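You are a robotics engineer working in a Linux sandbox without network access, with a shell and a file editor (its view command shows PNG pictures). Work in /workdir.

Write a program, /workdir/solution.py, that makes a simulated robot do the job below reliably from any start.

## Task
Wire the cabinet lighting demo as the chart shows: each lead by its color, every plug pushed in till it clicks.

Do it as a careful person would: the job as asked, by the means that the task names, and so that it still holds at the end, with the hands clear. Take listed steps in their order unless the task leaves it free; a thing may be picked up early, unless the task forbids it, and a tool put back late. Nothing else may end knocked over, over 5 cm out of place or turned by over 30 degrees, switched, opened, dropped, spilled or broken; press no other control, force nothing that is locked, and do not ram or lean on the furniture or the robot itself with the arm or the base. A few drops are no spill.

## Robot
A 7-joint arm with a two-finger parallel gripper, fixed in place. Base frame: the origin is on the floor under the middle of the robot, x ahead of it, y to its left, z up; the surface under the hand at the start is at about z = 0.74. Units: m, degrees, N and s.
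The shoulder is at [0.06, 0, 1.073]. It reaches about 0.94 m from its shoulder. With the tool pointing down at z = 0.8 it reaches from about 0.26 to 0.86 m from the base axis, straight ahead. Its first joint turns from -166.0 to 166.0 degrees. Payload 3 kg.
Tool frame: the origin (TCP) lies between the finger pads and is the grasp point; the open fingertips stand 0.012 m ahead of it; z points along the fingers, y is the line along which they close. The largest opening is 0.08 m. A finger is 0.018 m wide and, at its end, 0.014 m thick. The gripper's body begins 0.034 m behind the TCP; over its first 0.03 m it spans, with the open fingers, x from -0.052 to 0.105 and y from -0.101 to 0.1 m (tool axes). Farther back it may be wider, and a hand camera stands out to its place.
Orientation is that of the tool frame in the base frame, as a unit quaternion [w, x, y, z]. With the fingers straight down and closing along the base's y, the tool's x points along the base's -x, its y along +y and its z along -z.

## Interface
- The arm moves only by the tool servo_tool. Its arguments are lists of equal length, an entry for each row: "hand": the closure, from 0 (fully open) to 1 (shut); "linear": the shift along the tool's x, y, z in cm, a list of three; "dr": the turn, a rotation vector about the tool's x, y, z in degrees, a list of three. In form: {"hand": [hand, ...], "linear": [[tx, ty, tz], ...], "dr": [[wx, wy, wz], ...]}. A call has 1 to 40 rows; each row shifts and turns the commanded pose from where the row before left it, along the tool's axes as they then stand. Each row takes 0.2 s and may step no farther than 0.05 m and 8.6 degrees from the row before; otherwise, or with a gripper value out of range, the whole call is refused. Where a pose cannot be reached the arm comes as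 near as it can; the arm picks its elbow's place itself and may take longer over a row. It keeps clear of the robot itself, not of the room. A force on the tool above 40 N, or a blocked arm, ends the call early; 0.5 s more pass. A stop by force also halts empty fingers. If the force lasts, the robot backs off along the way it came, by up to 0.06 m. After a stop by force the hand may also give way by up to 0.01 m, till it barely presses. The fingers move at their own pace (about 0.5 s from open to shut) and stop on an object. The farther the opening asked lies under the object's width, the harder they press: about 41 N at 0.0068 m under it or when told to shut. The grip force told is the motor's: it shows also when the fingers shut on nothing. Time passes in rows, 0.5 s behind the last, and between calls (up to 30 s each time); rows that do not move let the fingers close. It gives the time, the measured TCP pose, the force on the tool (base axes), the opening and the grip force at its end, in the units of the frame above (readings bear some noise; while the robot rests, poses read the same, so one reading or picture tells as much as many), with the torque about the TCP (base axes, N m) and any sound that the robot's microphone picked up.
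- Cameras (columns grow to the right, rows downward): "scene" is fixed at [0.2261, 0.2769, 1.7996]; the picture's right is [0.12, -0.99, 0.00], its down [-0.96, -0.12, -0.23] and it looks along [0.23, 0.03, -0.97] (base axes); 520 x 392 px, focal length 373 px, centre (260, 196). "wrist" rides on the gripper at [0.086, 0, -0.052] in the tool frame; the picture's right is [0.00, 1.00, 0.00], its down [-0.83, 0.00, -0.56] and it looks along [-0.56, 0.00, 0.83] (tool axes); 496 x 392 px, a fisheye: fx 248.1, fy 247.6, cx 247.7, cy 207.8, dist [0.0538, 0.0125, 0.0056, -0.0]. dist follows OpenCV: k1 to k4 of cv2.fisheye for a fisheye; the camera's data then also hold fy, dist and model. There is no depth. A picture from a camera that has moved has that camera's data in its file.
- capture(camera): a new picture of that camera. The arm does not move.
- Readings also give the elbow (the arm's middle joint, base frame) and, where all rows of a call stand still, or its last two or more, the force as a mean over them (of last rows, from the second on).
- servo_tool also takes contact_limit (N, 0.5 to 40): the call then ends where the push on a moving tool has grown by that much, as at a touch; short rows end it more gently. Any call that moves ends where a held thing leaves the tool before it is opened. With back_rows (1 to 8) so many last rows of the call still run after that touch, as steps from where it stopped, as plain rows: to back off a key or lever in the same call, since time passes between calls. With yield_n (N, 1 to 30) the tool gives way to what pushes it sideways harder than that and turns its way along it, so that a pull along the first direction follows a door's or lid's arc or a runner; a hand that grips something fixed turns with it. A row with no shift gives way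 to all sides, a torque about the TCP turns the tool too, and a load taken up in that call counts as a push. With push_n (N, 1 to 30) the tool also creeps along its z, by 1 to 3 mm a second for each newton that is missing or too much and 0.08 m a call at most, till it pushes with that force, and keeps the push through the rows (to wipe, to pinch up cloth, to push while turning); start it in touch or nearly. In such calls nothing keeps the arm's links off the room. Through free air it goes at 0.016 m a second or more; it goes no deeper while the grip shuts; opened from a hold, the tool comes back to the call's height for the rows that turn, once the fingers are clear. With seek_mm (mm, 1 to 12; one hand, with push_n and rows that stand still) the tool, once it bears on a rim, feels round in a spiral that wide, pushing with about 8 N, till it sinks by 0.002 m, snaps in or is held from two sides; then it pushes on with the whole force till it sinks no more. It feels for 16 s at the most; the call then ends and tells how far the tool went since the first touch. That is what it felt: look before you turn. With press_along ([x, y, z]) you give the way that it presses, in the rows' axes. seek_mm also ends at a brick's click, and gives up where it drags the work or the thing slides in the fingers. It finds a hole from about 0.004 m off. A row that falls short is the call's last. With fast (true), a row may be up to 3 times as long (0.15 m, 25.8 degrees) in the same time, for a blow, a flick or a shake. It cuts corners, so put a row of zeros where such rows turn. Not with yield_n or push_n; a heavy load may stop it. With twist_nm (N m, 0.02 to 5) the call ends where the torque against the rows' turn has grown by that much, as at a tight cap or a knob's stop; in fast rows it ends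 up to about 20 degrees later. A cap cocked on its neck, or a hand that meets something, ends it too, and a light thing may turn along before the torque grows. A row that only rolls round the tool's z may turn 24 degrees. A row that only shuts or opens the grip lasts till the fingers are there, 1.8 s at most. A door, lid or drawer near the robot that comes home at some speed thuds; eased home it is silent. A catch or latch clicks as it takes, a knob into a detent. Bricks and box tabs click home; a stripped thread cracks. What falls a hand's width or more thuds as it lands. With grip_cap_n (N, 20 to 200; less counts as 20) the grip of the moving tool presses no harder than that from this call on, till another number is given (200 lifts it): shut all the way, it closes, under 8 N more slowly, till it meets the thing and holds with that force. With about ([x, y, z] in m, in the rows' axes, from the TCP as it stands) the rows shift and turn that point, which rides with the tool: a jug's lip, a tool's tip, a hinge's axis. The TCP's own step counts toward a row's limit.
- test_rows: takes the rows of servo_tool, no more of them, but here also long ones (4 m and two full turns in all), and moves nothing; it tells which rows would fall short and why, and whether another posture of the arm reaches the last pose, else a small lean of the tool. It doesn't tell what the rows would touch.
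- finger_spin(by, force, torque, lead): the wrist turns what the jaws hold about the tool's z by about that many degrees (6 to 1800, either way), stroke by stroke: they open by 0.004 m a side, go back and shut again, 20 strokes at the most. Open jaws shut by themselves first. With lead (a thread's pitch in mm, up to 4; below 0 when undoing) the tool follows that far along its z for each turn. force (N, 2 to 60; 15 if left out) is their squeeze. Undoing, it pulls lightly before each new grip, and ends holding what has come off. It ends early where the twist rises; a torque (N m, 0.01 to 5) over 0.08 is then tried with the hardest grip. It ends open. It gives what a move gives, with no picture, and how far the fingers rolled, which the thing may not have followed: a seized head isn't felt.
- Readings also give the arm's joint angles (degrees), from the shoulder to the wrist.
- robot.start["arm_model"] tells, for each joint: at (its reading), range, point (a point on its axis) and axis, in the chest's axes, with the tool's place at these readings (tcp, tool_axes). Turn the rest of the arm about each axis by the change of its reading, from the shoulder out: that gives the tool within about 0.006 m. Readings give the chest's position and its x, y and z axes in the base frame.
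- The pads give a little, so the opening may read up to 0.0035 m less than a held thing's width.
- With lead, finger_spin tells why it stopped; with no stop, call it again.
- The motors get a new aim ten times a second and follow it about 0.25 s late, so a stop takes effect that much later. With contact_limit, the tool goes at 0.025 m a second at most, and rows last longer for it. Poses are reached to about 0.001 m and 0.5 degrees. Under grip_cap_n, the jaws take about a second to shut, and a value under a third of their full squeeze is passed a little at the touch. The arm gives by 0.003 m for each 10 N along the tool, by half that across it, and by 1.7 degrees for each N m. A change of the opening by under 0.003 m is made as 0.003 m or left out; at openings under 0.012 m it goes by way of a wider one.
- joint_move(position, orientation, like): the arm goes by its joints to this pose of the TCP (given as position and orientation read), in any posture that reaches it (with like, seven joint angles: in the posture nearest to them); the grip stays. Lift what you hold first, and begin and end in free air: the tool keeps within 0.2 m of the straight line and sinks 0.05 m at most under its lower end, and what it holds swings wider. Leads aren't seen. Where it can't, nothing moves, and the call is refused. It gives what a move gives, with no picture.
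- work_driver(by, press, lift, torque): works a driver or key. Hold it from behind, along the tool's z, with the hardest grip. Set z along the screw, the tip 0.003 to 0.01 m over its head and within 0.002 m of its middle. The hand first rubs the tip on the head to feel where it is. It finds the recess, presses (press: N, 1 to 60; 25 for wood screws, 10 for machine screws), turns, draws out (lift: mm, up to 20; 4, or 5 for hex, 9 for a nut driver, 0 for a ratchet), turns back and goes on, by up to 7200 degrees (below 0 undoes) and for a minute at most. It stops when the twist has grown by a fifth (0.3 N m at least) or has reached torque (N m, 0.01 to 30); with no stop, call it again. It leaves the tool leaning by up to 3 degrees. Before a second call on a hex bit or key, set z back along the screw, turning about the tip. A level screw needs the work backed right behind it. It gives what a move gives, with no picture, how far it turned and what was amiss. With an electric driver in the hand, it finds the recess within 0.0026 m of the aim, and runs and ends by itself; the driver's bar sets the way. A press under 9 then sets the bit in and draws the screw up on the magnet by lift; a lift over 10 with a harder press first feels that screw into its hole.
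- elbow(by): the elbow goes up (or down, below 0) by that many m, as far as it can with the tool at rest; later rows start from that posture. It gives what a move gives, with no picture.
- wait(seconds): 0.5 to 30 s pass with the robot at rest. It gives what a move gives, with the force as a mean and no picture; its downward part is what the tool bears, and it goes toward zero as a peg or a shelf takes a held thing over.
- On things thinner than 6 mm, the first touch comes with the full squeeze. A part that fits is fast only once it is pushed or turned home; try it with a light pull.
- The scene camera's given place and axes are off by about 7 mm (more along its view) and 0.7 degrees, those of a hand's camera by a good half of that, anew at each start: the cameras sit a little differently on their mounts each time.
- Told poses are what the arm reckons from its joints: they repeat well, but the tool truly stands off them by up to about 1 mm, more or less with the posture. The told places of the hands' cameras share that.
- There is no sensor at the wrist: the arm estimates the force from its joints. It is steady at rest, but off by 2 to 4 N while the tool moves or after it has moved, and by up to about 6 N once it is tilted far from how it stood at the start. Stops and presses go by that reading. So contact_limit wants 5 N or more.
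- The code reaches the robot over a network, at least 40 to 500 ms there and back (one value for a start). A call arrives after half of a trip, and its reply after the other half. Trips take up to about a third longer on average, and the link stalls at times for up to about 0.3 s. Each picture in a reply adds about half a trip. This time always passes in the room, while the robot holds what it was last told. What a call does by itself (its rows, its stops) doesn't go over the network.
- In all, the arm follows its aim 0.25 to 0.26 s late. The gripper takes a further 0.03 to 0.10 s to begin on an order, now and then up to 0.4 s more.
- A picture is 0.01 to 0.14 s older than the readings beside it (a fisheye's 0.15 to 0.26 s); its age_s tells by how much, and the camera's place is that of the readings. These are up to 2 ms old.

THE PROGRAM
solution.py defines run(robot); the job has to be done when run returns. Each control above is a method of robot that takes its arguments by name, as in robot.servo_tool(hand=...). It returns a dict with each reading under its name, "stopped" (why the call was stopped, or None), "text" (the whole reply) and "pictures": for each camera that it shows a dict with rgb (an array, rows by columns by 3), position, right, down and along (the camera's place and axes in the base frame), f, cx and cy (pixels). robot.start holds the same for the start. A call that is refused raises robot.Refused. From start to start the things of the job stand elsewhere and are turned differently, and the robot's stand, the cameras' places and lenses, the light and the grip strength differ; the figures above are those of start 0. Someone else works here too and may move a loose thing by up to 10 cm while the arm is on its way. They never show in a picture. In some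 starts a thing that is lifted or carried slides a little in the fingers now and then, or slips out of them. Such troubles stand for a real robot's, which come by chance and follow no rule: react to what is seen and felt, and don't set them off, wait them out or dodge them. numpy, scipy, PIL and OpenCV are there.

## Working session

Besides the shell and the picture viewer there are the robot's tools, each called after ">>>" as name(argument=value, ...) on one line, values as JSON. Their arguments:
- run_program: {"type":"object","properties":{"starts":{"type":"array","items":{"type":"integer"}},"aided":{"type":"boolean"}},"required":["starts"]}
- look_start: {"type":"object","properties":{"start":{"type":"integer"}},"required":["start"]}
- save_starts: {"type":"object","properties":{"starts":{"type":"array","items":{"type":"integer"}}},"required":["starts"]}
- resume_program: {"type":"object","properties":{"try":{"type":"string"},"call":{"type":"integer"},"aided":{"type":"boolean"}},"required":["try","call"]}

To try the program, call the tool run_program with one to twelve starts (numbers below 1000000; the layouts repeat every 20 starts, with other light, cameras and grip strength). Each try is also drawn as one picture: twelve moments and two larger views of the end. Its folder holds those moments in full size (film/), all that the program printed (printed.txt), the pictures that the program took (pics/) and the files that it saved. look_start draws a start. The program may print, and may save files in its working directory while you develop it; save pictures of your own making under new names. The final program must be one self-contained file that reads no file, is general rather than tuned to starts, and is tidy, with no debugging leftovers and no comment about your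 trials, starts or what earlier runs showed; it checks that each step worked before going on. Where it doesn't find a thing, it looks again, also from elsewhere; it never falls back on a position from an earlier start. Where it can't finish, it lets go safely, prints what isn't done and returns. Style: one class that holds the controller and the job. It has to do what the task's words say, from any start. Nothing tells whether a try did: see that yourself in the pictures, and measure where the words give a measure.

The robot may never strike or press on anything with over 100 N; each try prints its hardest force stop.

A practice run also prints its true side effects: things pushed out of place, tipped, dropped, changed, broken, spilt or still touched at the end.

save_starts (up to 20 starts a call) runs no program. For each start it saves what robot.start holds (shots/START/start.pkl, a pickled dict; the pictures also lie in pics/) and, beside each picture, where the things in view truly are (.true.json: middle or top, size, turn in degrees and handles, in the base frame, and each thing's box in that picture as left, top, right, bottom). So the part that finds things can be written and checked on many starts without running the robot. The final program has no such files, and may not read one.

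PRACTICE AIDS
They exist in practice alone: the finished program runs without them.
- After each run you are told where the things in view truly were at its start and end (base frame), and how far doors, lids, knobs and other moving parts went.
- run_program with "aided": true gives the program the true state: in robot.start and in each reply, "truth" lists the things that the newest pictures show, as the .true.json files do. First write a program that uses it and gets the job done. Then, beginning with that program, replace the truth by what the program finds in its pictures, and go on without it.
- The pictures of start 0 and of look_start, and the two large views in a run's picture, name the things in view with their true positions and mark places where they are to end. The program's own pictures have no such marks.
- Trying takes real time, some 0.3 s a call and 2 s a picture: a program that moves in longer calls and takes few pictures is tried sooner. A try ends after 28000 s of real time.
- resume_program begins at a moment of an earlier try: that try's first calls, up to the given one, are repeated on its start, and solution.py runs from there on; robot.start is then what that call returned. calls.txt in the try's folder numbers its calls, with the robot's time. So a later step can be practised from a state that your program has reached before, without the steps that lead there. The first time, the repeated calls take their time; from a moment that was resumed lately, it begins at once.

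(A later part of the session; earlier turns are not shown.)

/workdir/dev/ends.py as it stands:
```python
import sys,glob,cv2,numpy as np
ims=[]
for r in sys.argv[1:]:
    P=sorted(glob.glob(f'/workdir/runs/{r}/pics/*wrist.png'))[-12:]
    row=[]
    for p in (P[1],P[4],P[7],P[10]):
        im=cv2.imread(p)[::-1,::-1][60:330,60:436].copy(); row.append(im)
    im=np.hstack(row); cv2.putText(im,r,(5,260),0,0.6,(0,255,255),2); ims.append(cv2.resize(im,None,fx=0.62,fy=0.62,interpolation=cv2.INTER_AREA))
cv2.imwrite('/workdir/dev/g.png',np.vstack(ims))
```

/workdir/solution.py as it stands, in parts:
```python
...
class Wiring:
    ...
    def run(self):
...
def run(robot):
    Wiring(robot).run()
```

View /workdir/dev/g.png

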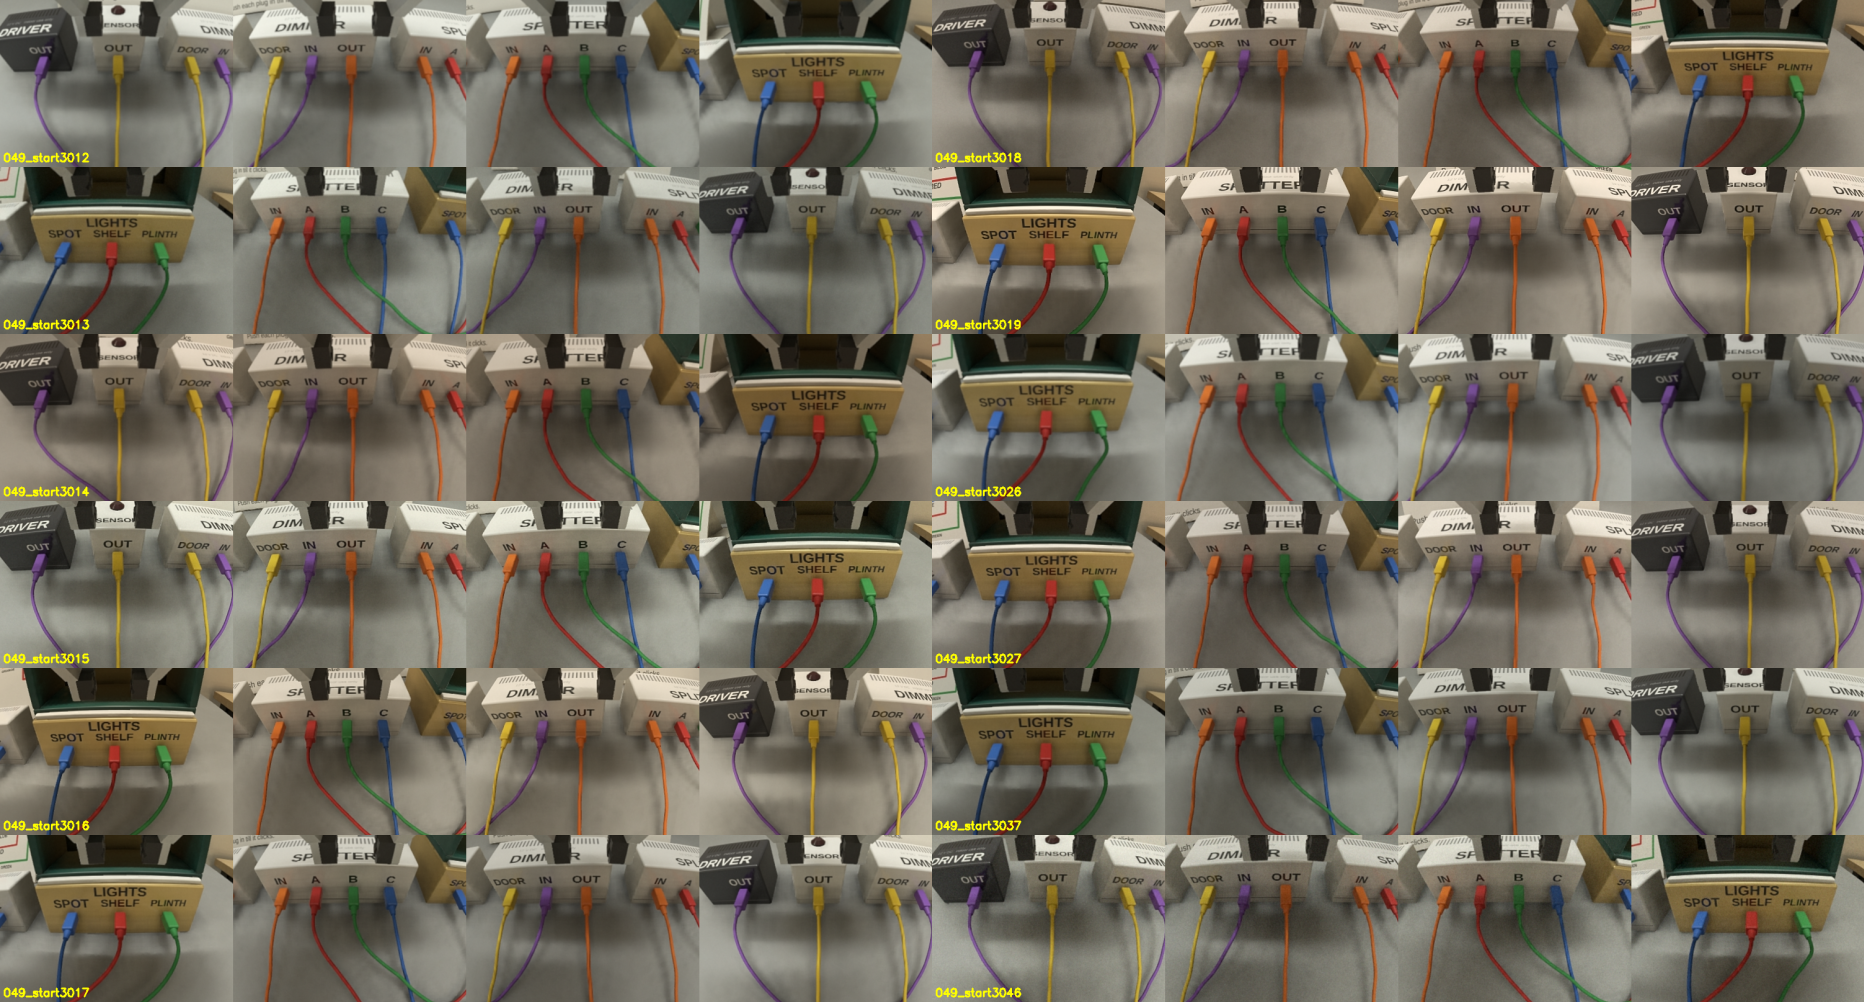

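>>> run_program(starts=[4006,4026,4007,4017,4019,4004,4010,4013,4016,4003,4015,4018])

```text
start 4006: the program ran to its end; ended at 1250 s after 703 calls; force stops 0; side effects: none; picture: runs/050_start4006/film.png
truly, at the start (base frame, m): purple lead middle [0.265, 0.493, 0.744]; purple plug middle [0.351, 0.573, 0.746], turned -64.0 degrees; purple plug middle [0.381, 0.499, 0.746], turned -69.0 degrees; yellow lead middle [0.225, 0.583, 0.744]; yellow plug middle [0.227, 0.703, 0.746], turned -19.0 degrees; yellow plug middle [0.299, 0.67, 0.746], turned -23.0 degrees; orange lead middle [0.368, 0.454, 0.743]; orange plug middle [0.442, 0.544, 0.746], turned -60.0 degrees; orange plug middle [0.483, 0.475, 0.746], turned -60.0 degrees; red lead middle [0.635, 0.04, 0.742]; red plug middle [0.684, 0.146, 0.746], turned -45.0 degrees; red plug middle [0.741, 0.09, 0.746], turned -45.0 degrees; green lead middle [0.585, 0.245, 0.743]; green plug middle [0.582, 0.362, 0.746], turned -19.0 degrees; green plug middle [0.658, 0.337, 0.746], turned -18.0 degrees; blue lead middle [0.571, 0.165, 0.744]
truly, at the end (base frame, m): purple lead middle [0.379, 0.545, 0.753]; purple plug middle [0.358, 0.696, 0.77], turned -43.0 degrees; purple plug middle [0.524, 0.531, 0.77], turned -46.0 degrees; yellow lead middle [0.38, 0.522, 0.756]; yellow plug middle [0.425, 0.63, 0.771], turned -45.0 degrees; yellow plug middle [0.491, 0.564, 0.77], turned -45.0 degrees; orange lead middle [0.512, 0.391, 0.755]; orange plug middle [0.557, 0.498, 0.77], turned -45.0 degrees; orange plug middle [0.622, 0.433, 0.77], turned -45.0 degrees; red lead middle [0.674, 0.253, 0.755]; red plug middle [0.653, 0.401, 0.77], turned -45.0 degrees; red plug middle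 [0.827, 0.227, 0.77], turned -46.0 degrees; green lead middle [0.715, 0.216, 0.757]; green plug middle [0.684, 0.37, 0.77], turned -45.0 degrees; green plug middle [0.867, 0.188, 0.77], turned -45.0 degrees; blue lead middle [0.684, 0.221, 0.752]
Trying again: the fingers met something on their way down.
Trying again: the fingers met something on their way down.
Trying again: the fingers met something on their way down.
Trying again: the fingers met something on their way down.
Trying again: the fingers did not get the yellow cord.
Trying again: the fingers did not get the yellow cord.
All twelve plugs clicked in as the chart shows and are still home.

start 4026: the program ran to its end; ended at 1045 s after 596 calls; force stops 0; side effects: none; picture: runs/050_start4026/film.png
truly, at the start (base frame, m): purple lead middle [0.265, 0.493, 0.744]; purple plug middle [0.351, 0.573, 0.746], turned -64.0 degrees; purple plug middle [0.381, 0.499, 0.746], turned -69.0 degrees; yellow lead middle [0.225, 0.583, 0.744]; yellow plug middle [0.227, 0.703, 0.746], turned -19.0 degrees; yellow plug middle [0.299, 0.67, 0.746], turned -23.0 degrees; orange lead middle [0.368, 0.454, 0.743]; orange plug middle [0.442, 0.544, 0.746], turned -60.0 degrees; orange plug middle [0.483, 0.475, 0.746], turned -60.0 degrees; red lead middle [0.635, 0.04, 0.742]; red plug middle [0.684, 0.146, 0.746], turned -45.0 degrees; red plug middle [0.741, 0.09, 0.746], turned -45.0 degrees; green lead middle [0.585, 0.245, 0.743]; green plug middle [0.582, 0.362, 0.746], turned -19.0 degrees; green plug middle [0.658, 0.337, 0.746], turned -18.0 degrees; blue lead middle [0.571, 0.165, 0.744]
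truly, at the end (base frame, m): purple lead middle [0.409, 0.548, 0.757]; purple plug middle [0.358, 0.696, 0.769], turned -44.0 degrees; purple plug middle [0.524, 0.531, 0.77], turned -45.0 degrees; yellow lead middle [0.39, 0.531, 0.757]; yellow plug middle [0.425, 0.63, 0.77], turned -45.0 degrees; yellow plug middle [0.49, 0.564, 0.77], turned -45.0 degrees; orange lead middle [0.512, 0.391, 0.755]; orange plug middle [0.557, 0.498, 0.77], turned -45.0 degrees; orange plug middle [0.622, 0.433, 0.77], turned -45.0 degrees; red lead middle [0.675, 0.252, 0.754]; red plug middle [0.653, 0.401, 0.77], turned -44.0 degrees; red plug middle [0.828, 0.227, 0.77], turned -46.0 degrees; green lead middle [0.715, 0.217, 0.757]; green plug middle [0.684, 0.37, 0.77], turned -45.0 degrees; green plug middle [0.867, 0.188, 0.77], turned -45.0 degrees; blue lead middle [0.683, 0.221, 0.752]
All twelve plugs clicked in as the chart shows and are still home.

start 4007: the program ran to its end; ended at 957 s after 606 calls; force stops 0; side effects: none; picture: runs/050_start4007/film.png
truly, at the start (base frame, m): purple lead middle [0.313, 0.391, 0.743]; purple plug middle [0.359, 0.51, 0.746], turned -31.0 degrees; purple plug middle [0.413, 0.434, 0.746], turned -42.0 degrees; yellow lead middle [0.234, 0.597, 0.743]; yellow plug middle [0.322, 0.674, 0.746], turned -69.0 degrees; yellow plug middle [0.351, 0.599, 0.746], turned -69.0 degrees; orange lead middle [0.398, 0.339, 0.743]; orange plug middle [0.463, 0.431, 0.746], turned -52.0 degrees; orange plug middle [0.512, 0.372, 0.746], turned -57.0 degrees; red lead middle [0.787, 0.026, 0.743]; red plug middle [0.774, 0.142, 0.746], turned -14.0 degrees; red plug middle [0.852, 0.122, 0.746], turned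 -14.0 degrees; green lead middle [0.514, 0.32, 0.743]; green plug middle [0.593, 0.411, 0.746], turned -65.0 degrees; green plug middle [0.626, 0.338, 0.746], turned -65.0 degrees; blue lead middle [0.607, 0.068, 0.742]
truly, at the end (base frame, m): purple lead middle [0.41, 0.514, 0.755]; purple plug middle [0.393, 0.662, 0.77], turned -45.0 degrees; purple plug middle [0.559, 0.495, 0.77], turned -45.0 degrees; yellow lead middle [0.416, 0.487, 0.755]; yellow plug middle [0.46, 0.594, 0.77], turned -45.0 degrees; yellow plug middle [0.526, 0.529, 0.77], turned -45.0 degrees; orange lead middle [0.549, 0.353, 0.755]; orange plug middle [0.592, 0.462, 0.77], turned -45.0 degrees; orange plug middle [0.657, 0.397, 0.77], turned -45.0 degrees; red lead middle [0.712, 0.215, 0.757]; red plug middle [0.689, 0.366, 0.77], turned -45.0 degrees; red plug middle [0.863, 0.191, 0.77], turned -45.0 degrees; green lead middle [0.75, 0.18, 0.758]; green plug middle [0.72, 0.335, 0.77], turned -45.0 degrees; green plug middle [0.902, 0.152, 0.77], turned -45.0 degrees; blue lead middle [0.72, 0.185, 0.751]
All twelve plugs clicked in as the chart shows and are still home.

start 4017: the program ran to its end; ended at 786 s after 511 calls; force stops 0; side effects: none; picture: runs/050_start4017/film.png
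truly, at the start (base frame, m): purple lead middle [0.274, 0.485, 0.744]; purple plug middle [0.357, 0.568, 0.746], turned -68.0 degrees; purple plug middle [0.387, 0.494, 0.746], turned -68.0 degrees; yellow lead middle [0.185, 0.422, 0.742]; yellow plug middle [0.231, 0.529, 0.746], turned -43.0 degrees; yellow plug middle [0.289, 0.474, 0.746], turned -43.0 degrees; orange lead middle [0.376, 0.305, 0.744]; orange plug middle [0.424, 0.412, 0.746], turned -48.0 degrees; orange plug middle [0.481, 0.354, 0.746], turned -46.0 degrees; red lead middle [0.585, 0.082, 0.744]; red plug middle [0.69, 0.134, 0.746], turned -84.0 degrees; red plug middle [0.699, 0.054, 0.746], turned -83.0 degrees; green lead middle [0.412, 0.326, 0.743]; green plug middle [0.486, 0.419, 0.746], turned -59.0 degrees; green plug middle [0.523, 0.348, 0.746], turned -54.0 degrees; blue lead middle [0.546, 0.082, 0.742]
truly, at the end (base frame, m): purple lead middle [0.342, 0.512, 0.754]; purple plug middle [0.322, 0.662, 0.77], turned -45.0 degrees; purple plug middle [0.488, 0.495, 0.77], turned -45.0 degrees; yellow lead middle [0.344, 0.487, 0.755]; yellow plug middle [0.389, 0.594, 0.77], turned -45.0 degrees; yellow plug middle [0.455, 0.529, 0.77], turned -45.0 degrees; orange lead middle [0.479, 0.352, 0.755]; orange plug middle [0.522, 0.462, 0.77], turned -45.0 degrees; orange plug middle [0.587, 0.397, 0.77], turned -45.0 degrees; red lead middle [0.639, 0.218, 0.757]; red plug middle [0.618, 0.366, 0.77], turned -45.0 degrees; red plug middle [0.792, 0.191, 0.77], turned -45.0 degrees; green lead middle [0.678, 0.182, 0.758]; green plug middle [0.649, 0.335, 0.77], turned -45.0 degrees; green plug middle [0.831, 0.152, 0.77], turned -45.0 degrees; blue lead middle [0.643,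 0.19, 0.752]
All twelve plugs clicked in as the chart shows and are still home.

start 4019: the program ran to its end; ended at 968 s after 591 calls; force stops 0; side effects: none; picture: runs/050_start4019/film.png
truly, at the start (base frame, m): purple lead middle [0.26, 0.33, 0.743]; purple plug middle [0.344, 0.411, 0.746], turned -66.0 degrees; purple plug middle [0.377, 0.338, 0.746], turned -66.0 degrees; yellow lead middle [0.137, 0.391, 0.742]; yellow plug middle [0.231, 0.46, 0.746], turned -74.0 degrees; yellow plug middle [0.253, 0.383, 0.746], turned -74.0 degrees; orange lead middle [0.41, 0.2, 0.743]; orange plug middle [0.438, 0.313, 0.746], turned -34.0 degrees; orange plug middle [0.504, 0.269, 0.746], turned -34.0 degrees; red lead middle [0.795, -0.092, 0.743]; red plug middle [0.786, 0.024, 0.746], turned -16.0 degrees; red plug middle [0.863, 0.003, 0.746], turned -15.0 degrees; green lead middle [0.55, 0.15, 0.743]; green plug middle [0.584, 0.261, 0.746], turned -37.0 degrees; green plug middle [0.648, 0.213, 0.746], turned -37.0 degrees; blue lead middle [0.603, 0.041, 0.743]
truly, at the end (base frame, m): purple lead middle [0.378, 0.404, 0.759]; purple plug middle [0.358, 0.555, 0.77], turned -45.0 degrees; purple plug middle [0.524, 0.389, 0.77], turned -45.0 degrees; yellow lead middle [0.382, 0.379, 0.754]; yellow plug middle [0.425, 0.488, 0.77], turned -45.0 degrees; yellow plug middle [0.491, 0.423, 0.77], turned -45.0 degrees; orange lead middle [0.512, 0.249, 0.755]; orange plug middle [0.557, 0.356, 0.77], turned -45.0 degrees; orange plug middle [0.622, 0.291, 0.77], turned -45.0 degrees; red lead middle [0.677, 0.108, 0.758]; red plug middle [0.653, 0.26, 0.77], turned -45.0 degrees; red plug middle [0.828, 0.085,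 0.77], turned -45.0 degrees; green lead middle [0.712, 0.076, 0.757]; green plug middle [0.684, 0.229, 0.77], turned -44.0 degrees; green plug middle [0.866, 0.046, 0.769], turned -45.0 degrees; blue lead middle [0.68, 0.083, 0.753]
Trying again: the fingers met something on their way down.
All twelve plugs clicked in as the chart shows and are still home.

start 4004: the program ran to its end; ended at 851 s after 528 calls; force stops 0; side effects: none; picture: runs/050_start4004/film.png
truly, at the start (base frame, m): purple lead middle [0.352, 0.385, 0.743]; purple plug middle [0.398, 0.49, 0.746], turned -42.0 degrees; purple plug middle [0.459, 0.438, 0.746], turned -45.0 degrees; yellow lead middle [0.243, 0.357, 0.741]; yellow plug middle [0.252, 0.474, 0.746], turned -23.0 degrees; yellow plug middle [0.33, 0.435, 0.748], turned -29.0 degrees; orange lead middle [0.429, 0.256, 0.744]; orange plug middle [0.51, 0.343, 0.746], turned -63.0 degrees; orange plug middle [0.544, 0.269, 0.746], turned -62.0 degrees; red lead middle [0.73, -0.076, 0.743]; red plug middle [0.785, 0.026, 0.746], turned -48.0 degrees; red plug middle [0.838, -0.033, 0.746], turned -48.0 degrees; green lead middle [0.517, 0.236, 0.743]; green plug middle [0.599, 0.318, 0.746], turned -65.0 degrees; green plug middle [0.633, 0.245, 0.746], turned -65.0 degrees; blue lead middle [0.566, 0.072, 0.743]
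truly, at the end (base frame, m): purple lead middle [0.409, 0.443, 0.758]; purple plug middle [0.393, 0.591, 0.77], turned -45.0 degrees; purple plug middle [0.559, 0.425, 0.77], turned -45.0 degrees; yellow lead middle [0.417, 0.415, 0.754]; yellow plug middle [0.46, 0.524, 0.77], turned -45.0 degrees; yellow plug middle [0.526, 0.458, 0.77], turned -45.0 degrees; orange lead middle [0.55, 0.281, 0.755]; orange plug middle [0.592, 0.391, 0.77], turned -45.0 degrees; orange plug middle [0.657, 0.326, 0.77], turned -45.0 degrees; red lead middle [0.709, 0.146, 0.758]; red plug middle [0.689, 0.295, 0.77], turned -44.0 degrees; red plug middle [0.862, 0.121, 0.77], turned -47.0 degrees; green lead middle [0.745, 0.114, 0.757]; green plug middle [0.72, 0.264, 0.77], turned -45.0 degrees; green plug middle [0.902, 0.082, 0.77], turned -47.0 degrees; blue lead middle [0.714, 0.118, 0.752]
Trying again: the fingers met something on their way down.
All twelve plugs clicked in as the chart shows and are still home.

start 4010: the program ran to its end; ended at 738 s after 492 calls; force stops 0; side effects: none; picture: runs/050_start4010/film.png
truly, at the start (base frame, m): purple lead middle [0.336, 0.35, 0.743]; purple plug middle [0.383, 0.457, 0.746], turned -44.0 degrees; purple plug middle [0.44, 0.402, 0.746], turned -44.0 degrees; yellow lead middle [0.272, 0.508, 0.743]; yellow plug middle [0.338, 0.604, 0.746], turned -55.0 degrees; yellow plug middle [0.384, 0.538, 0.746], turned -55.0 degrees; orange lead middle [0.425, 0.26, 0.743]; orange plug middle [0.478, 0.364, 0.746], turned -47.0 degrees; orange plug middle [0.532, 0.305, 0.746], turned -47.0 degrees; red lead middle [0.667, -0.001, 0.743]; red plug middle [0.766, 0.06, 0.746], turned -78.0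 degrees; red plug middle [0.783, -0.018, 0.746], turned -78.0 degrees; green lead middle [0.542, 0.121, 0.744]; green plug middle [0.562, 0.236, 0.746], turned -30.0 degrees; green plug middle [0.631, 0.196, 0.746], turned -32.0 degrees; blue lead middle [0.578, 0.144, 0.743]
truly, at the end (base frame, m): purple lead middle [0.41, 0.443, 0.755]; purple plug middle [0.393, 0.591, 0.77], turned -45.0 degrees; purple plug middle [0.559, 0.425, 0.77], turned -45.0 degrees; yellow lead middle [0.415, 0.416, 0.756]; yellow plug middle [0.46, 0.524, 0.771], turned -45.0 degrees; yellow plug middle [0.526, 0.458, 0.77], turned -45.0 degrees; orange lead middle [0.55, 0.281, 0.755]; orange plug middle [0.592, 0.392, 0.77], turned -45.0 degrees; orange plug middle [0.657, 0.326, 0.77], turned -45.0 degrees; red lead middle [0.71, 0.148, 0.76]; red plug middle [0.689, 0.295, 0.77], turned -45.0 degrees; red plug middle [0.863, 0.121, 0.771], turned -45.0 degrees; green lead middle [0.749, 0.112, 0.754]; green plug middle [0.72, 0.264, 0.77], turned -45.0 degrees; green plug middle [0.902, 0.082, 0.77], turned -46.0 degrees; blue lead middle [0.711, 0.121, 0.754]
All twelve plugs clicked in as the chart shows and are still home.

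start 4013: the program ran to its end; ended at 782 s after 516 calls; force stops 0; side effects: none; picture: runs/050_start4013/film.png
truly, at the start (base frame, m): purple lead middle [0.353, 0.331, 0.743]; purple plug middle [0.434, 0.415, 0.746], turned -64.0 degrees; purple plug middle [0.469, 0.343, 0.746], turned -64.0 degrees; yellow lead middle [0.193, 0.35, 0.742]; yellow plug middle [0.258, 0.447, 0.746], turned -54.0 degrees; yellow plug middle [0.305, 0.383, 0.746], turned -54.0 degrees; orange lead middle [0.502, 0.211, 0.743]; orange plug middle [0.532, 0.324, 0.746], turned -35.0 degrees; orange plug middle [0.597, 0.278, 0.746], turned -35.0 degrees; red lead middle [0.666, -0.126, 0.742]; red plug middle [0.745, -0.04, 0.746], turned -63.0 degrees; red plug middle [0.781, -0.111, 0.746], turned -63.0 degrees; green lead middle [0.57, 0.102, 0.743]; green plug middle [0.632, 0.197, 0.746], turned -48.0 degrees; green plug middle [0.685, 0.137, 0.746], turned -48.0 degrees; blue lead middle [0.54, -0.012, 0.741]
truly, at the end (base frame, m): purple lead middle [0.411, 0.371, 0.755]; purple plug middle [0.393, 0.52, 0.77], turned -45.0 degrees; purple plug middle [0.559, 0.354, 0.77], turned -45.0 degrees; yellow lead middle [0.415, 0.345, 0.755]; yellow plug middle [0.46, 0.453, 0.77], turned -45.0 degrees; yellow plug middle [0.526, 0.387, 0.77], turned -45.0 degrees; orange lead middle [0.547, 0.213, 0.756]; orange plug middle [0.592, 0.321, 0.77], turned -45.0 degrees; orange plug middle [0.657, 0.256, 0.77], turned -45.0 degrees; red lead middle [0.712, 0.074, 0.758]; red plug middle [0.689, 0.225, 0.77], turned -45.0 degrees; red plug middle [0.863, 0.05, 0.77], turned -45.0 degrees; green lead middle [0.748, 0.042, 0.758]; green plug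 middle [0.72, 0.193, 0.77], turned -44.0 degrees; green plug middle [0.902, 0.011, 0.77], turned -44.0 degrees; blue lead middle [0.717, 0.046, 0.752]
All twelve plugs clicked in as the chart shows and are still home.

start 4016: the program ran to its end; ended at 768 s after 480 calls; force stops 0; side effects: none; picture: runs/050_start4016/film.png
truly, at the start (base frame, m): purple lead middle [0.365, 0.255, 0.743]; purple plug middle [0.419, 0.357, 0.746], turned -52.0 degrees; purple plug middle [0.474, 0.3, 0.746], turned -50.0 degrees; yellow lead middle [0.273, 0.485, 0.743]; yellow plug middle [0.288, 0.601, 0.746], turned -27.0 degrees; yellow plug middle [0.359, 0.564, 0.746], turned -27.0 degrees; orange lead middle [0.416, 0.283, 0.743]; orange plug middle [0.499, 0.365, 0.746], turned -66.0 degrees; orange plug middle [0.531, 0.29, 0.746], turned -62.0 degrees; red lead middle [0.808, -0.045, 0.743]; red plug middle [0.799, 0.071, 0.746], turned -16.0 degrees; red plug middle [0.876, 0.05, 0.746], turned -16.0 degrees; green lead middle [0.555, 0.231, 0.743]; green plug middle [0.622, 0.326, 0.746], turned -56.0 degrees; green plug middle [0.668, 0.26, 0.746], turned -56.0 degrees; blue lead middle [0.618, 0.066, 0.743]
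truly, at the end (base frame, m): purple lead middle [0.41, 0.443, 0.754]; purple plug middle [0.393, 0.591, 0.77], turned -45.0 degrees; purple plug middle [0.559, 0.425, 0.77], turned -46.0 degrees; yellow lead middle [0.416, 0.416, 0.756]; yellow plug middle [0.46, 0.524, 0.77], turned -45.0 degrees; yellow plug middle [0.526, 0.458, 0.77], turned -45.0 degrees; orange lead middle [0.547, 0.285, 0.755]; orange plug middle [0.592, 0.392, 0.77], turned -45.0 degrees; orange plug middle [0.657, 0.326, 0.77], turned -45.0 degrees; red lead middle [0.711, 0.144, 0.758]; red plug middle [0.689, 0.295, 0.77], turned -45.0 degrees; red plug middle [0.863, 0.121, 0.771], turned -46.0 degrees; green lead middle [0.748, 0.111, 0.758]; green plug middle [0.72, 0.264, 0.77], turned -45.0 degrees; green plug middle [0.902, 0.082, 0.77], turned -45.0 degrees; blue lead middle [0.713, 0.12, 0.752]
All twelve plugs clicked in as the chart shows and are still home.

start 4003: the program ran to its end; ended at 817 s after 492 calls; force stops 0; side effects: none; picture: runs/050_start4003/film.png
truly, at the start (base frame, m): purple lead middle [0.343, 0.452, 0.743]; purple plug middle [0.386, 0.561, 0.746], turned -41.0 degrees; purple plug middle [0.446, 0.508, 0.746], turned -41.0 degrees; yellow lead middle [0.271, 0.538, 0.743]; yellow plug middle [0.281, 0.655, 0.746], turned -25.0 degrees; yellow plug middle [0.354, 0.621, 0.746], turned -25.0 degrees; orange lead middle [0.422, 0.39, 0.743]; orange plug middle [0.503, 0.473, 0.746], turned -64.0 degrees; orange plug middle [0.538, 0.401, 0.746], turned -64.0 degrees; red lead middle [0.695, 0.034, 0.743]; red plug middle [0.753, 0.135, 0.746], turned -50.0 degrees; red plug middle [0.804, 0.074, 0.746], turned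 -50.0 degrees; green lead middle [0.539, 0.276, 0.743]; green plug middle [0.584, 0.383, 0.746], turned -43.0 degrees; green plug middle [0.643, 0.329, 0.746], turned -43.0 degrees; blue lead middle [0.523, 0.123, 0.74]
truly, at the end (base frame, m): purple lead middle [0.411, 0.513, 0.755]; purple plug middle [0.393, 0.662, 0.77], turned -45.0 degrees; purple plug middle [0.559, 0.495, 0.77], turned -45.0 degrees; yellow lead middle [0.415, 0.487, 0.756]; yellow plug middle [0.46, 0.594, 0.77], turned -45.0 degrees; yellow plug middle [0.526, 0.529, 0.77], turned -45.0 degrees; orange lead middle [0.55, 0.352, 0.755]; orange plug middle [0.592, 0.462, 0.77], turned -45.0 degrees; orange plug middle [0.657, 0.397, 0.77], turned -45.0 degrees; red lead middle [0.716, 0.212, 0.755]; red plug middle [0.688, 0.366, 0.771], turned -45.0 degrees; red plug middle [0.863, 0.191, 0.77], turned -45.0 degrees; green lead middle [0.741, 0.203, 0.755]; green plug middle [0.719, 0.335, 0.77], turned -46.0 degrees; green plug middle [0.901, 0.153, 0.77], turned -49.0 degrees; blue lead middle [0.71, 0.192, 0.755]
All twelve plugs clicked in as the chart shows and are still home.

start 4015: the program ran to its end; ended at 958 s after 647 calls; force stops 0; side effects: none; picture: runs/050_start4015/film.png
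truly, at the start (base frame, m): purple lead middle [0.364, 0.384, 0.743]; purple plug middle [0.363, 0.501, 0.746], turned -20.0 degrees; purple plug middle [0.439, 0.474, 0.746], turned -20.0 degrees; yellow lead middle [0.238, 0.478, 0.743]; yellow plug middle [0.282, 0.586, 0.746], turned -42.0 degrees; yellow plug middle [0.341, 0.532, 0.746], turned -42.0 degrees; orange lead middle [0.485, 0.334, 0.743]; orange plug middle [0.53, 0.441, 0.746], turned -43.0 degrees; orange plug middle [0.589, 0.387, 0.746], turned -43.0 degrees; red lead middle [0.731, 0.036, 0.743]; red plug middle [0.821, 0.109, 0.746], turned -71.0 degrees; red plug middle [0.847, 0.033, 0.746], turned -71.0 degrees; green lead middle [0.467, 0.228, 0.743]; green plug middle [0.474, 0.344, 0.746], turned -23.0 degrees; green plug middle [0.548, 0.313, 0.746], turned -24.0 degrees; blue lead middle [0.555, 0.14, 0.742]
truly, at the end (base frame, m): purple lead middle [0.409, 0.514, 0.759]; purple plug middle [0.393, 0.662, 0.77], turned -45.0 degrees; purple plug middle [0.559, 0.496, 0.77], turned -45.0 degrees; yellow lead middle [0.415, 0.488, 0.754]; yellow plug middle [0.46, 0.595, 0.77], turned -45.0 degrees; yellow plug middle [0.526, 0.529, 0.77], turned -45.0 degrees; orange lead middle [0.547, 0.355, 0.755]; orange plug middle [0.592, 0.462, 0.77], turned -45.0 degrees; orange plug middle [0.657, 0.397, 0.77], turned -45.0 degrees; red lead middle [0.712, 0.215, 0.758]; red plug middle [0.689, 0.366, 0.77], turned -45.0 degrees; red plug middle [0.863, 0.191, 0.77], turned -45.0 degrees; green lead middle [0.748, 0.182, 0.758]; green plug middle [0.72, 0.335, 0.77], turned -45.0 degrees; green plug middle [0.902, 0.152, 0.77], turned -45.0 degrees; blue lead middle [0.718, 0.186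, 0.753]
Trying again: the purple plug is no longer where it lay.
Trying again: the purple plug is no longer where it lay.
Trying again: the yellow plug is no longer where it lay.
All twelve plugs clicked in as the chart shows and are still home.

start 4018: the program ran to its end; ended at 738 s after 479 calls; force stops 0; side effects: none; picture: runs/050_start4018/film.png
truly, at the start (base frame, m): purple lead middle [0.365, 0.363, 0.743]; purple plug middle [0.387, 0.478, 0.746], turned -31.0 degrees; purple plug middle [0.456, 0.437, 0.746], turned -31.0 degrees; yellow lead middle [0.189, 0.481, 0.743]; yellow plug middle [0.282, 0.552, 0.746], turned -73.0 degrees; yellow plug middle [0.305, 0.475, 0.746], turned -73.0 degrees; orange lead middle [0.443, 0.287, 0.743]; orange plug middle [0.511, 0.383, 0.746], turned -55.0 degrees; orange plug middle [0.555, 0.315, 0.746], turned -52.0 degrees; red lead middle [0.702, -0.095, 0.742]; red plug middle [0.757, 0.008, 0.746], turned -48.0 degrees; red plug middle [0.811, -0.052, 0.746], turned -48.0 degrees; green lead middle [0.431, 0.184, 0.742]; green plug middle [0.487, 0.287, 0.746], turned -52.0 degrees; green plug middle [0.541, 0.224, 0.746], turned -48.0 degrees; blue lead middle [0.658, 0.052, 0.743]
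truly, at the end (base frame, m): purple lead middle [0.411, 0.442, 0.756]; purple plug middle [0.393, 0.59, 0.771], turned -43.0 degrees; purple plug middle [0.559, 0.425, 0.77], turned -45.0 degrees; yellow lead middle [0.415, 0.416, 0.755]; yellow plug middle [0.46, 0.524, 0.77], turned -45.0 degrees; yellow plug middle [0.526, 0.458, 0.77], turned -45.0 degrees; orange lead middle [0.547, 0.285, 0.755]; orange plug middle [0.592, 0.392, 0.77], turned -45.0 degrees; orange plug middle [0.657, 0.326, 0.77], turned -45.0 degrees; red lead middle [0.712, 0.144, 0.758]; red plug middle [0.689, 0.295, 0.77], turned -45.0 degrees; red plug middle [0.863, 0.121, 0.77], turned -45.0 degrees; green lead middle [0.749, 0.111, 0.758]; green plug middle [0.72, 0.264, 0.77], turned -45.0 degrees; green plug middle [0.902, 0.082, 0.77], turned -44.0 degrees; blue lead middle [0.713, 0.12, 0.752]
All twelve plugs clicked in as the chart shows and are still home.
```

```bash
cd /workdir && python3 - <<'E'
import subprocess,cv2,numpy as np
out=[]
for L in (('4006','4026','4007','4017','4019','4004'),('4010','4013','4016','4003','4015','4018')):
    subprocess.run(['python3','dev/ends.py']+['050_start'+x for x in L]); out.append(cv2.imread('dev/g.png'))
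cv2.imwrite('dev/g.png',np.hstack(out))
E
cmp solution.py dev/final_048.py && cmp solution.py runs/050_start4018/solution.py && echo same; grep -nE "open\(|pickle|truth|start [0-9]|TODO|debug|print\(" solution.py; awk 'length>120' solution.py | wc -l; python3 -m pyflakes solution.py 2>&1 | head; cat runs/04[89]_start*/printed.txt runs/050_start*/printed.txt | sort | uniq -c | sort -rn; grep -l "Trying" runs/04[89]_start*/printed.txt runs/050_start*/printed.txt
```

```text
same
1237:                print(f"Trying again: {trouble}.")
1254:            print("All twelve plugs clicked in as the chart shows and are still home.")
1257:            print(f"Stopped: {trouble}. Not done: {', '.join(missing) or 'the last check'}.")
0
python3.13: No module named pyflakes
     36 All twelve plugs clicked in as the chart shows and are still home.
     14 Trying again: the fingers met something on their way down.
      2 Trying again: the purple plug is no longer where it lay.
      2 Trying again: the fingers did not get the yellow plug by its sides.
      2 Trying again: the fingers did not get the yellow cord.
      1 Trying again: the yellow plug is no longer where it lay.
      1 Trying again: the yellow plug did not come free.
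      1 Trying again: the green plug sits too askew in the fingers.
runs/048_start3004/printed.txt
runs/048_start3006/printed.txt
runs/048_start3007/printed.txt
runs/049_start3013/printed.txt
runs/049_start3018/printed.txt
runs/049_start3019/printed.txt
runs/050_start4004/printed.txt
runs/050_start4006/printed.txt
runs/050_start4015/printed.txt
runs/050_start4019/printed.txt
```

View /workdir/dev/g.png

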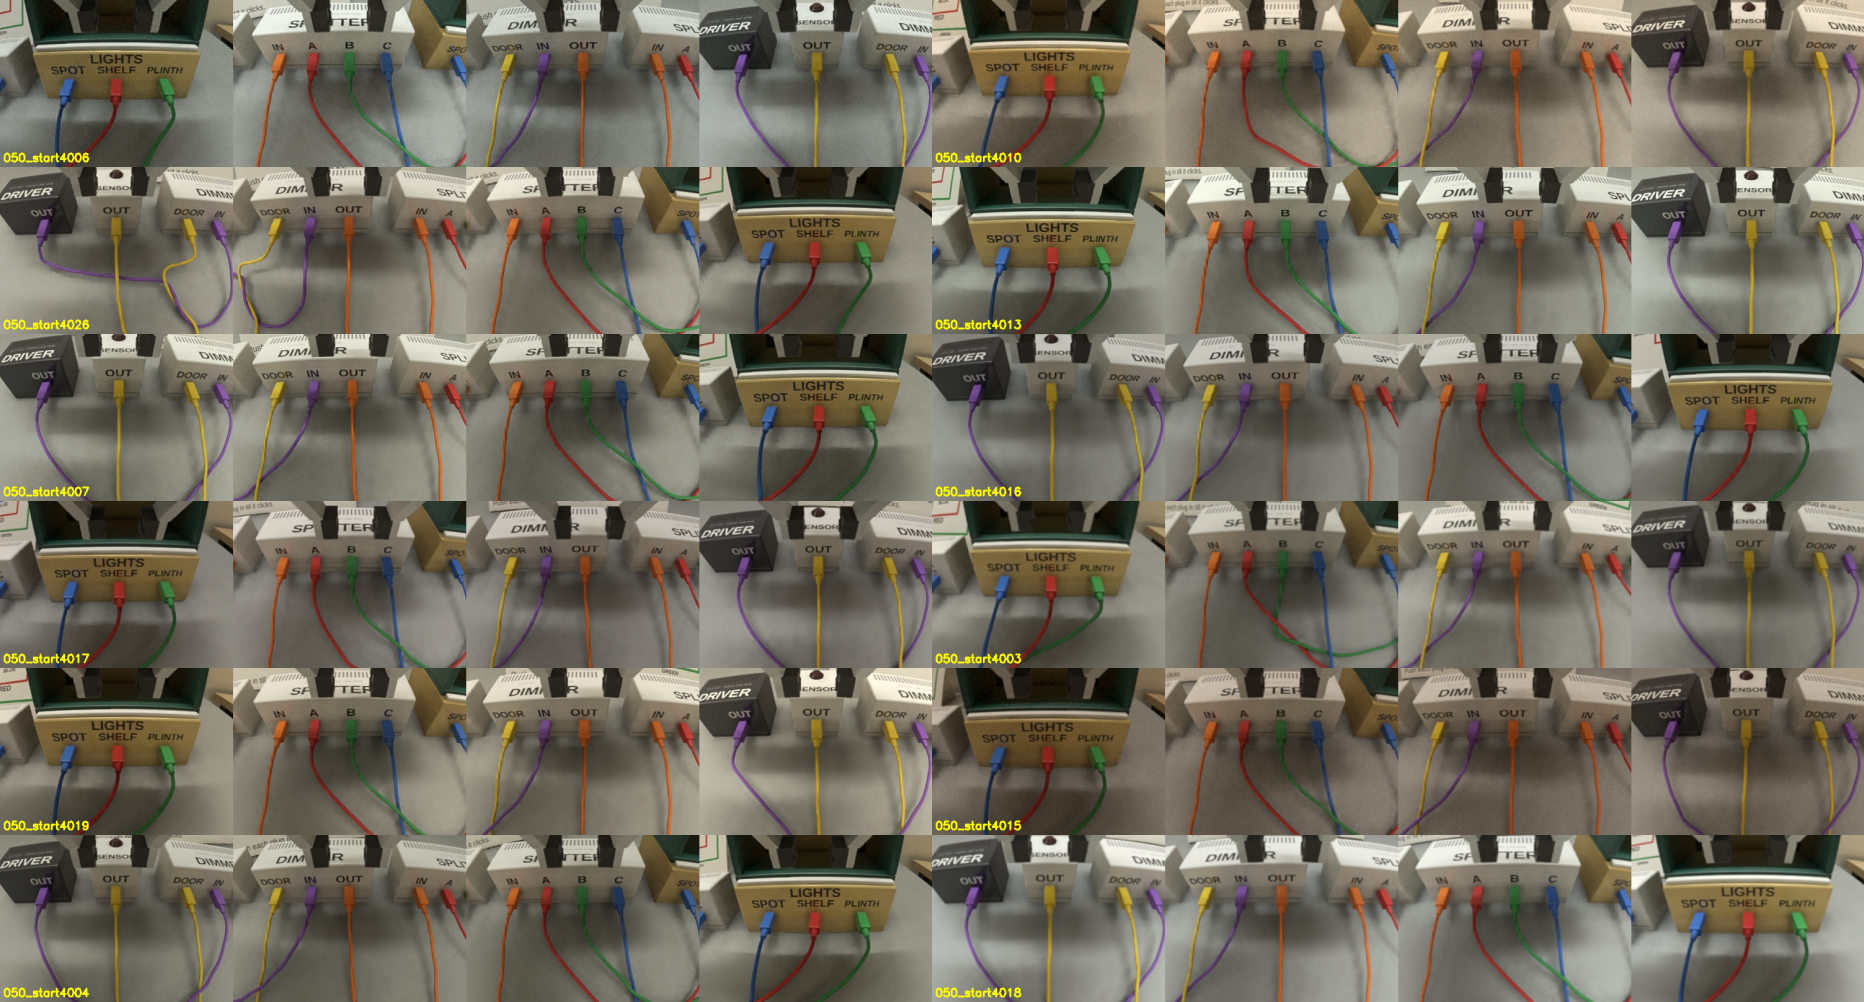

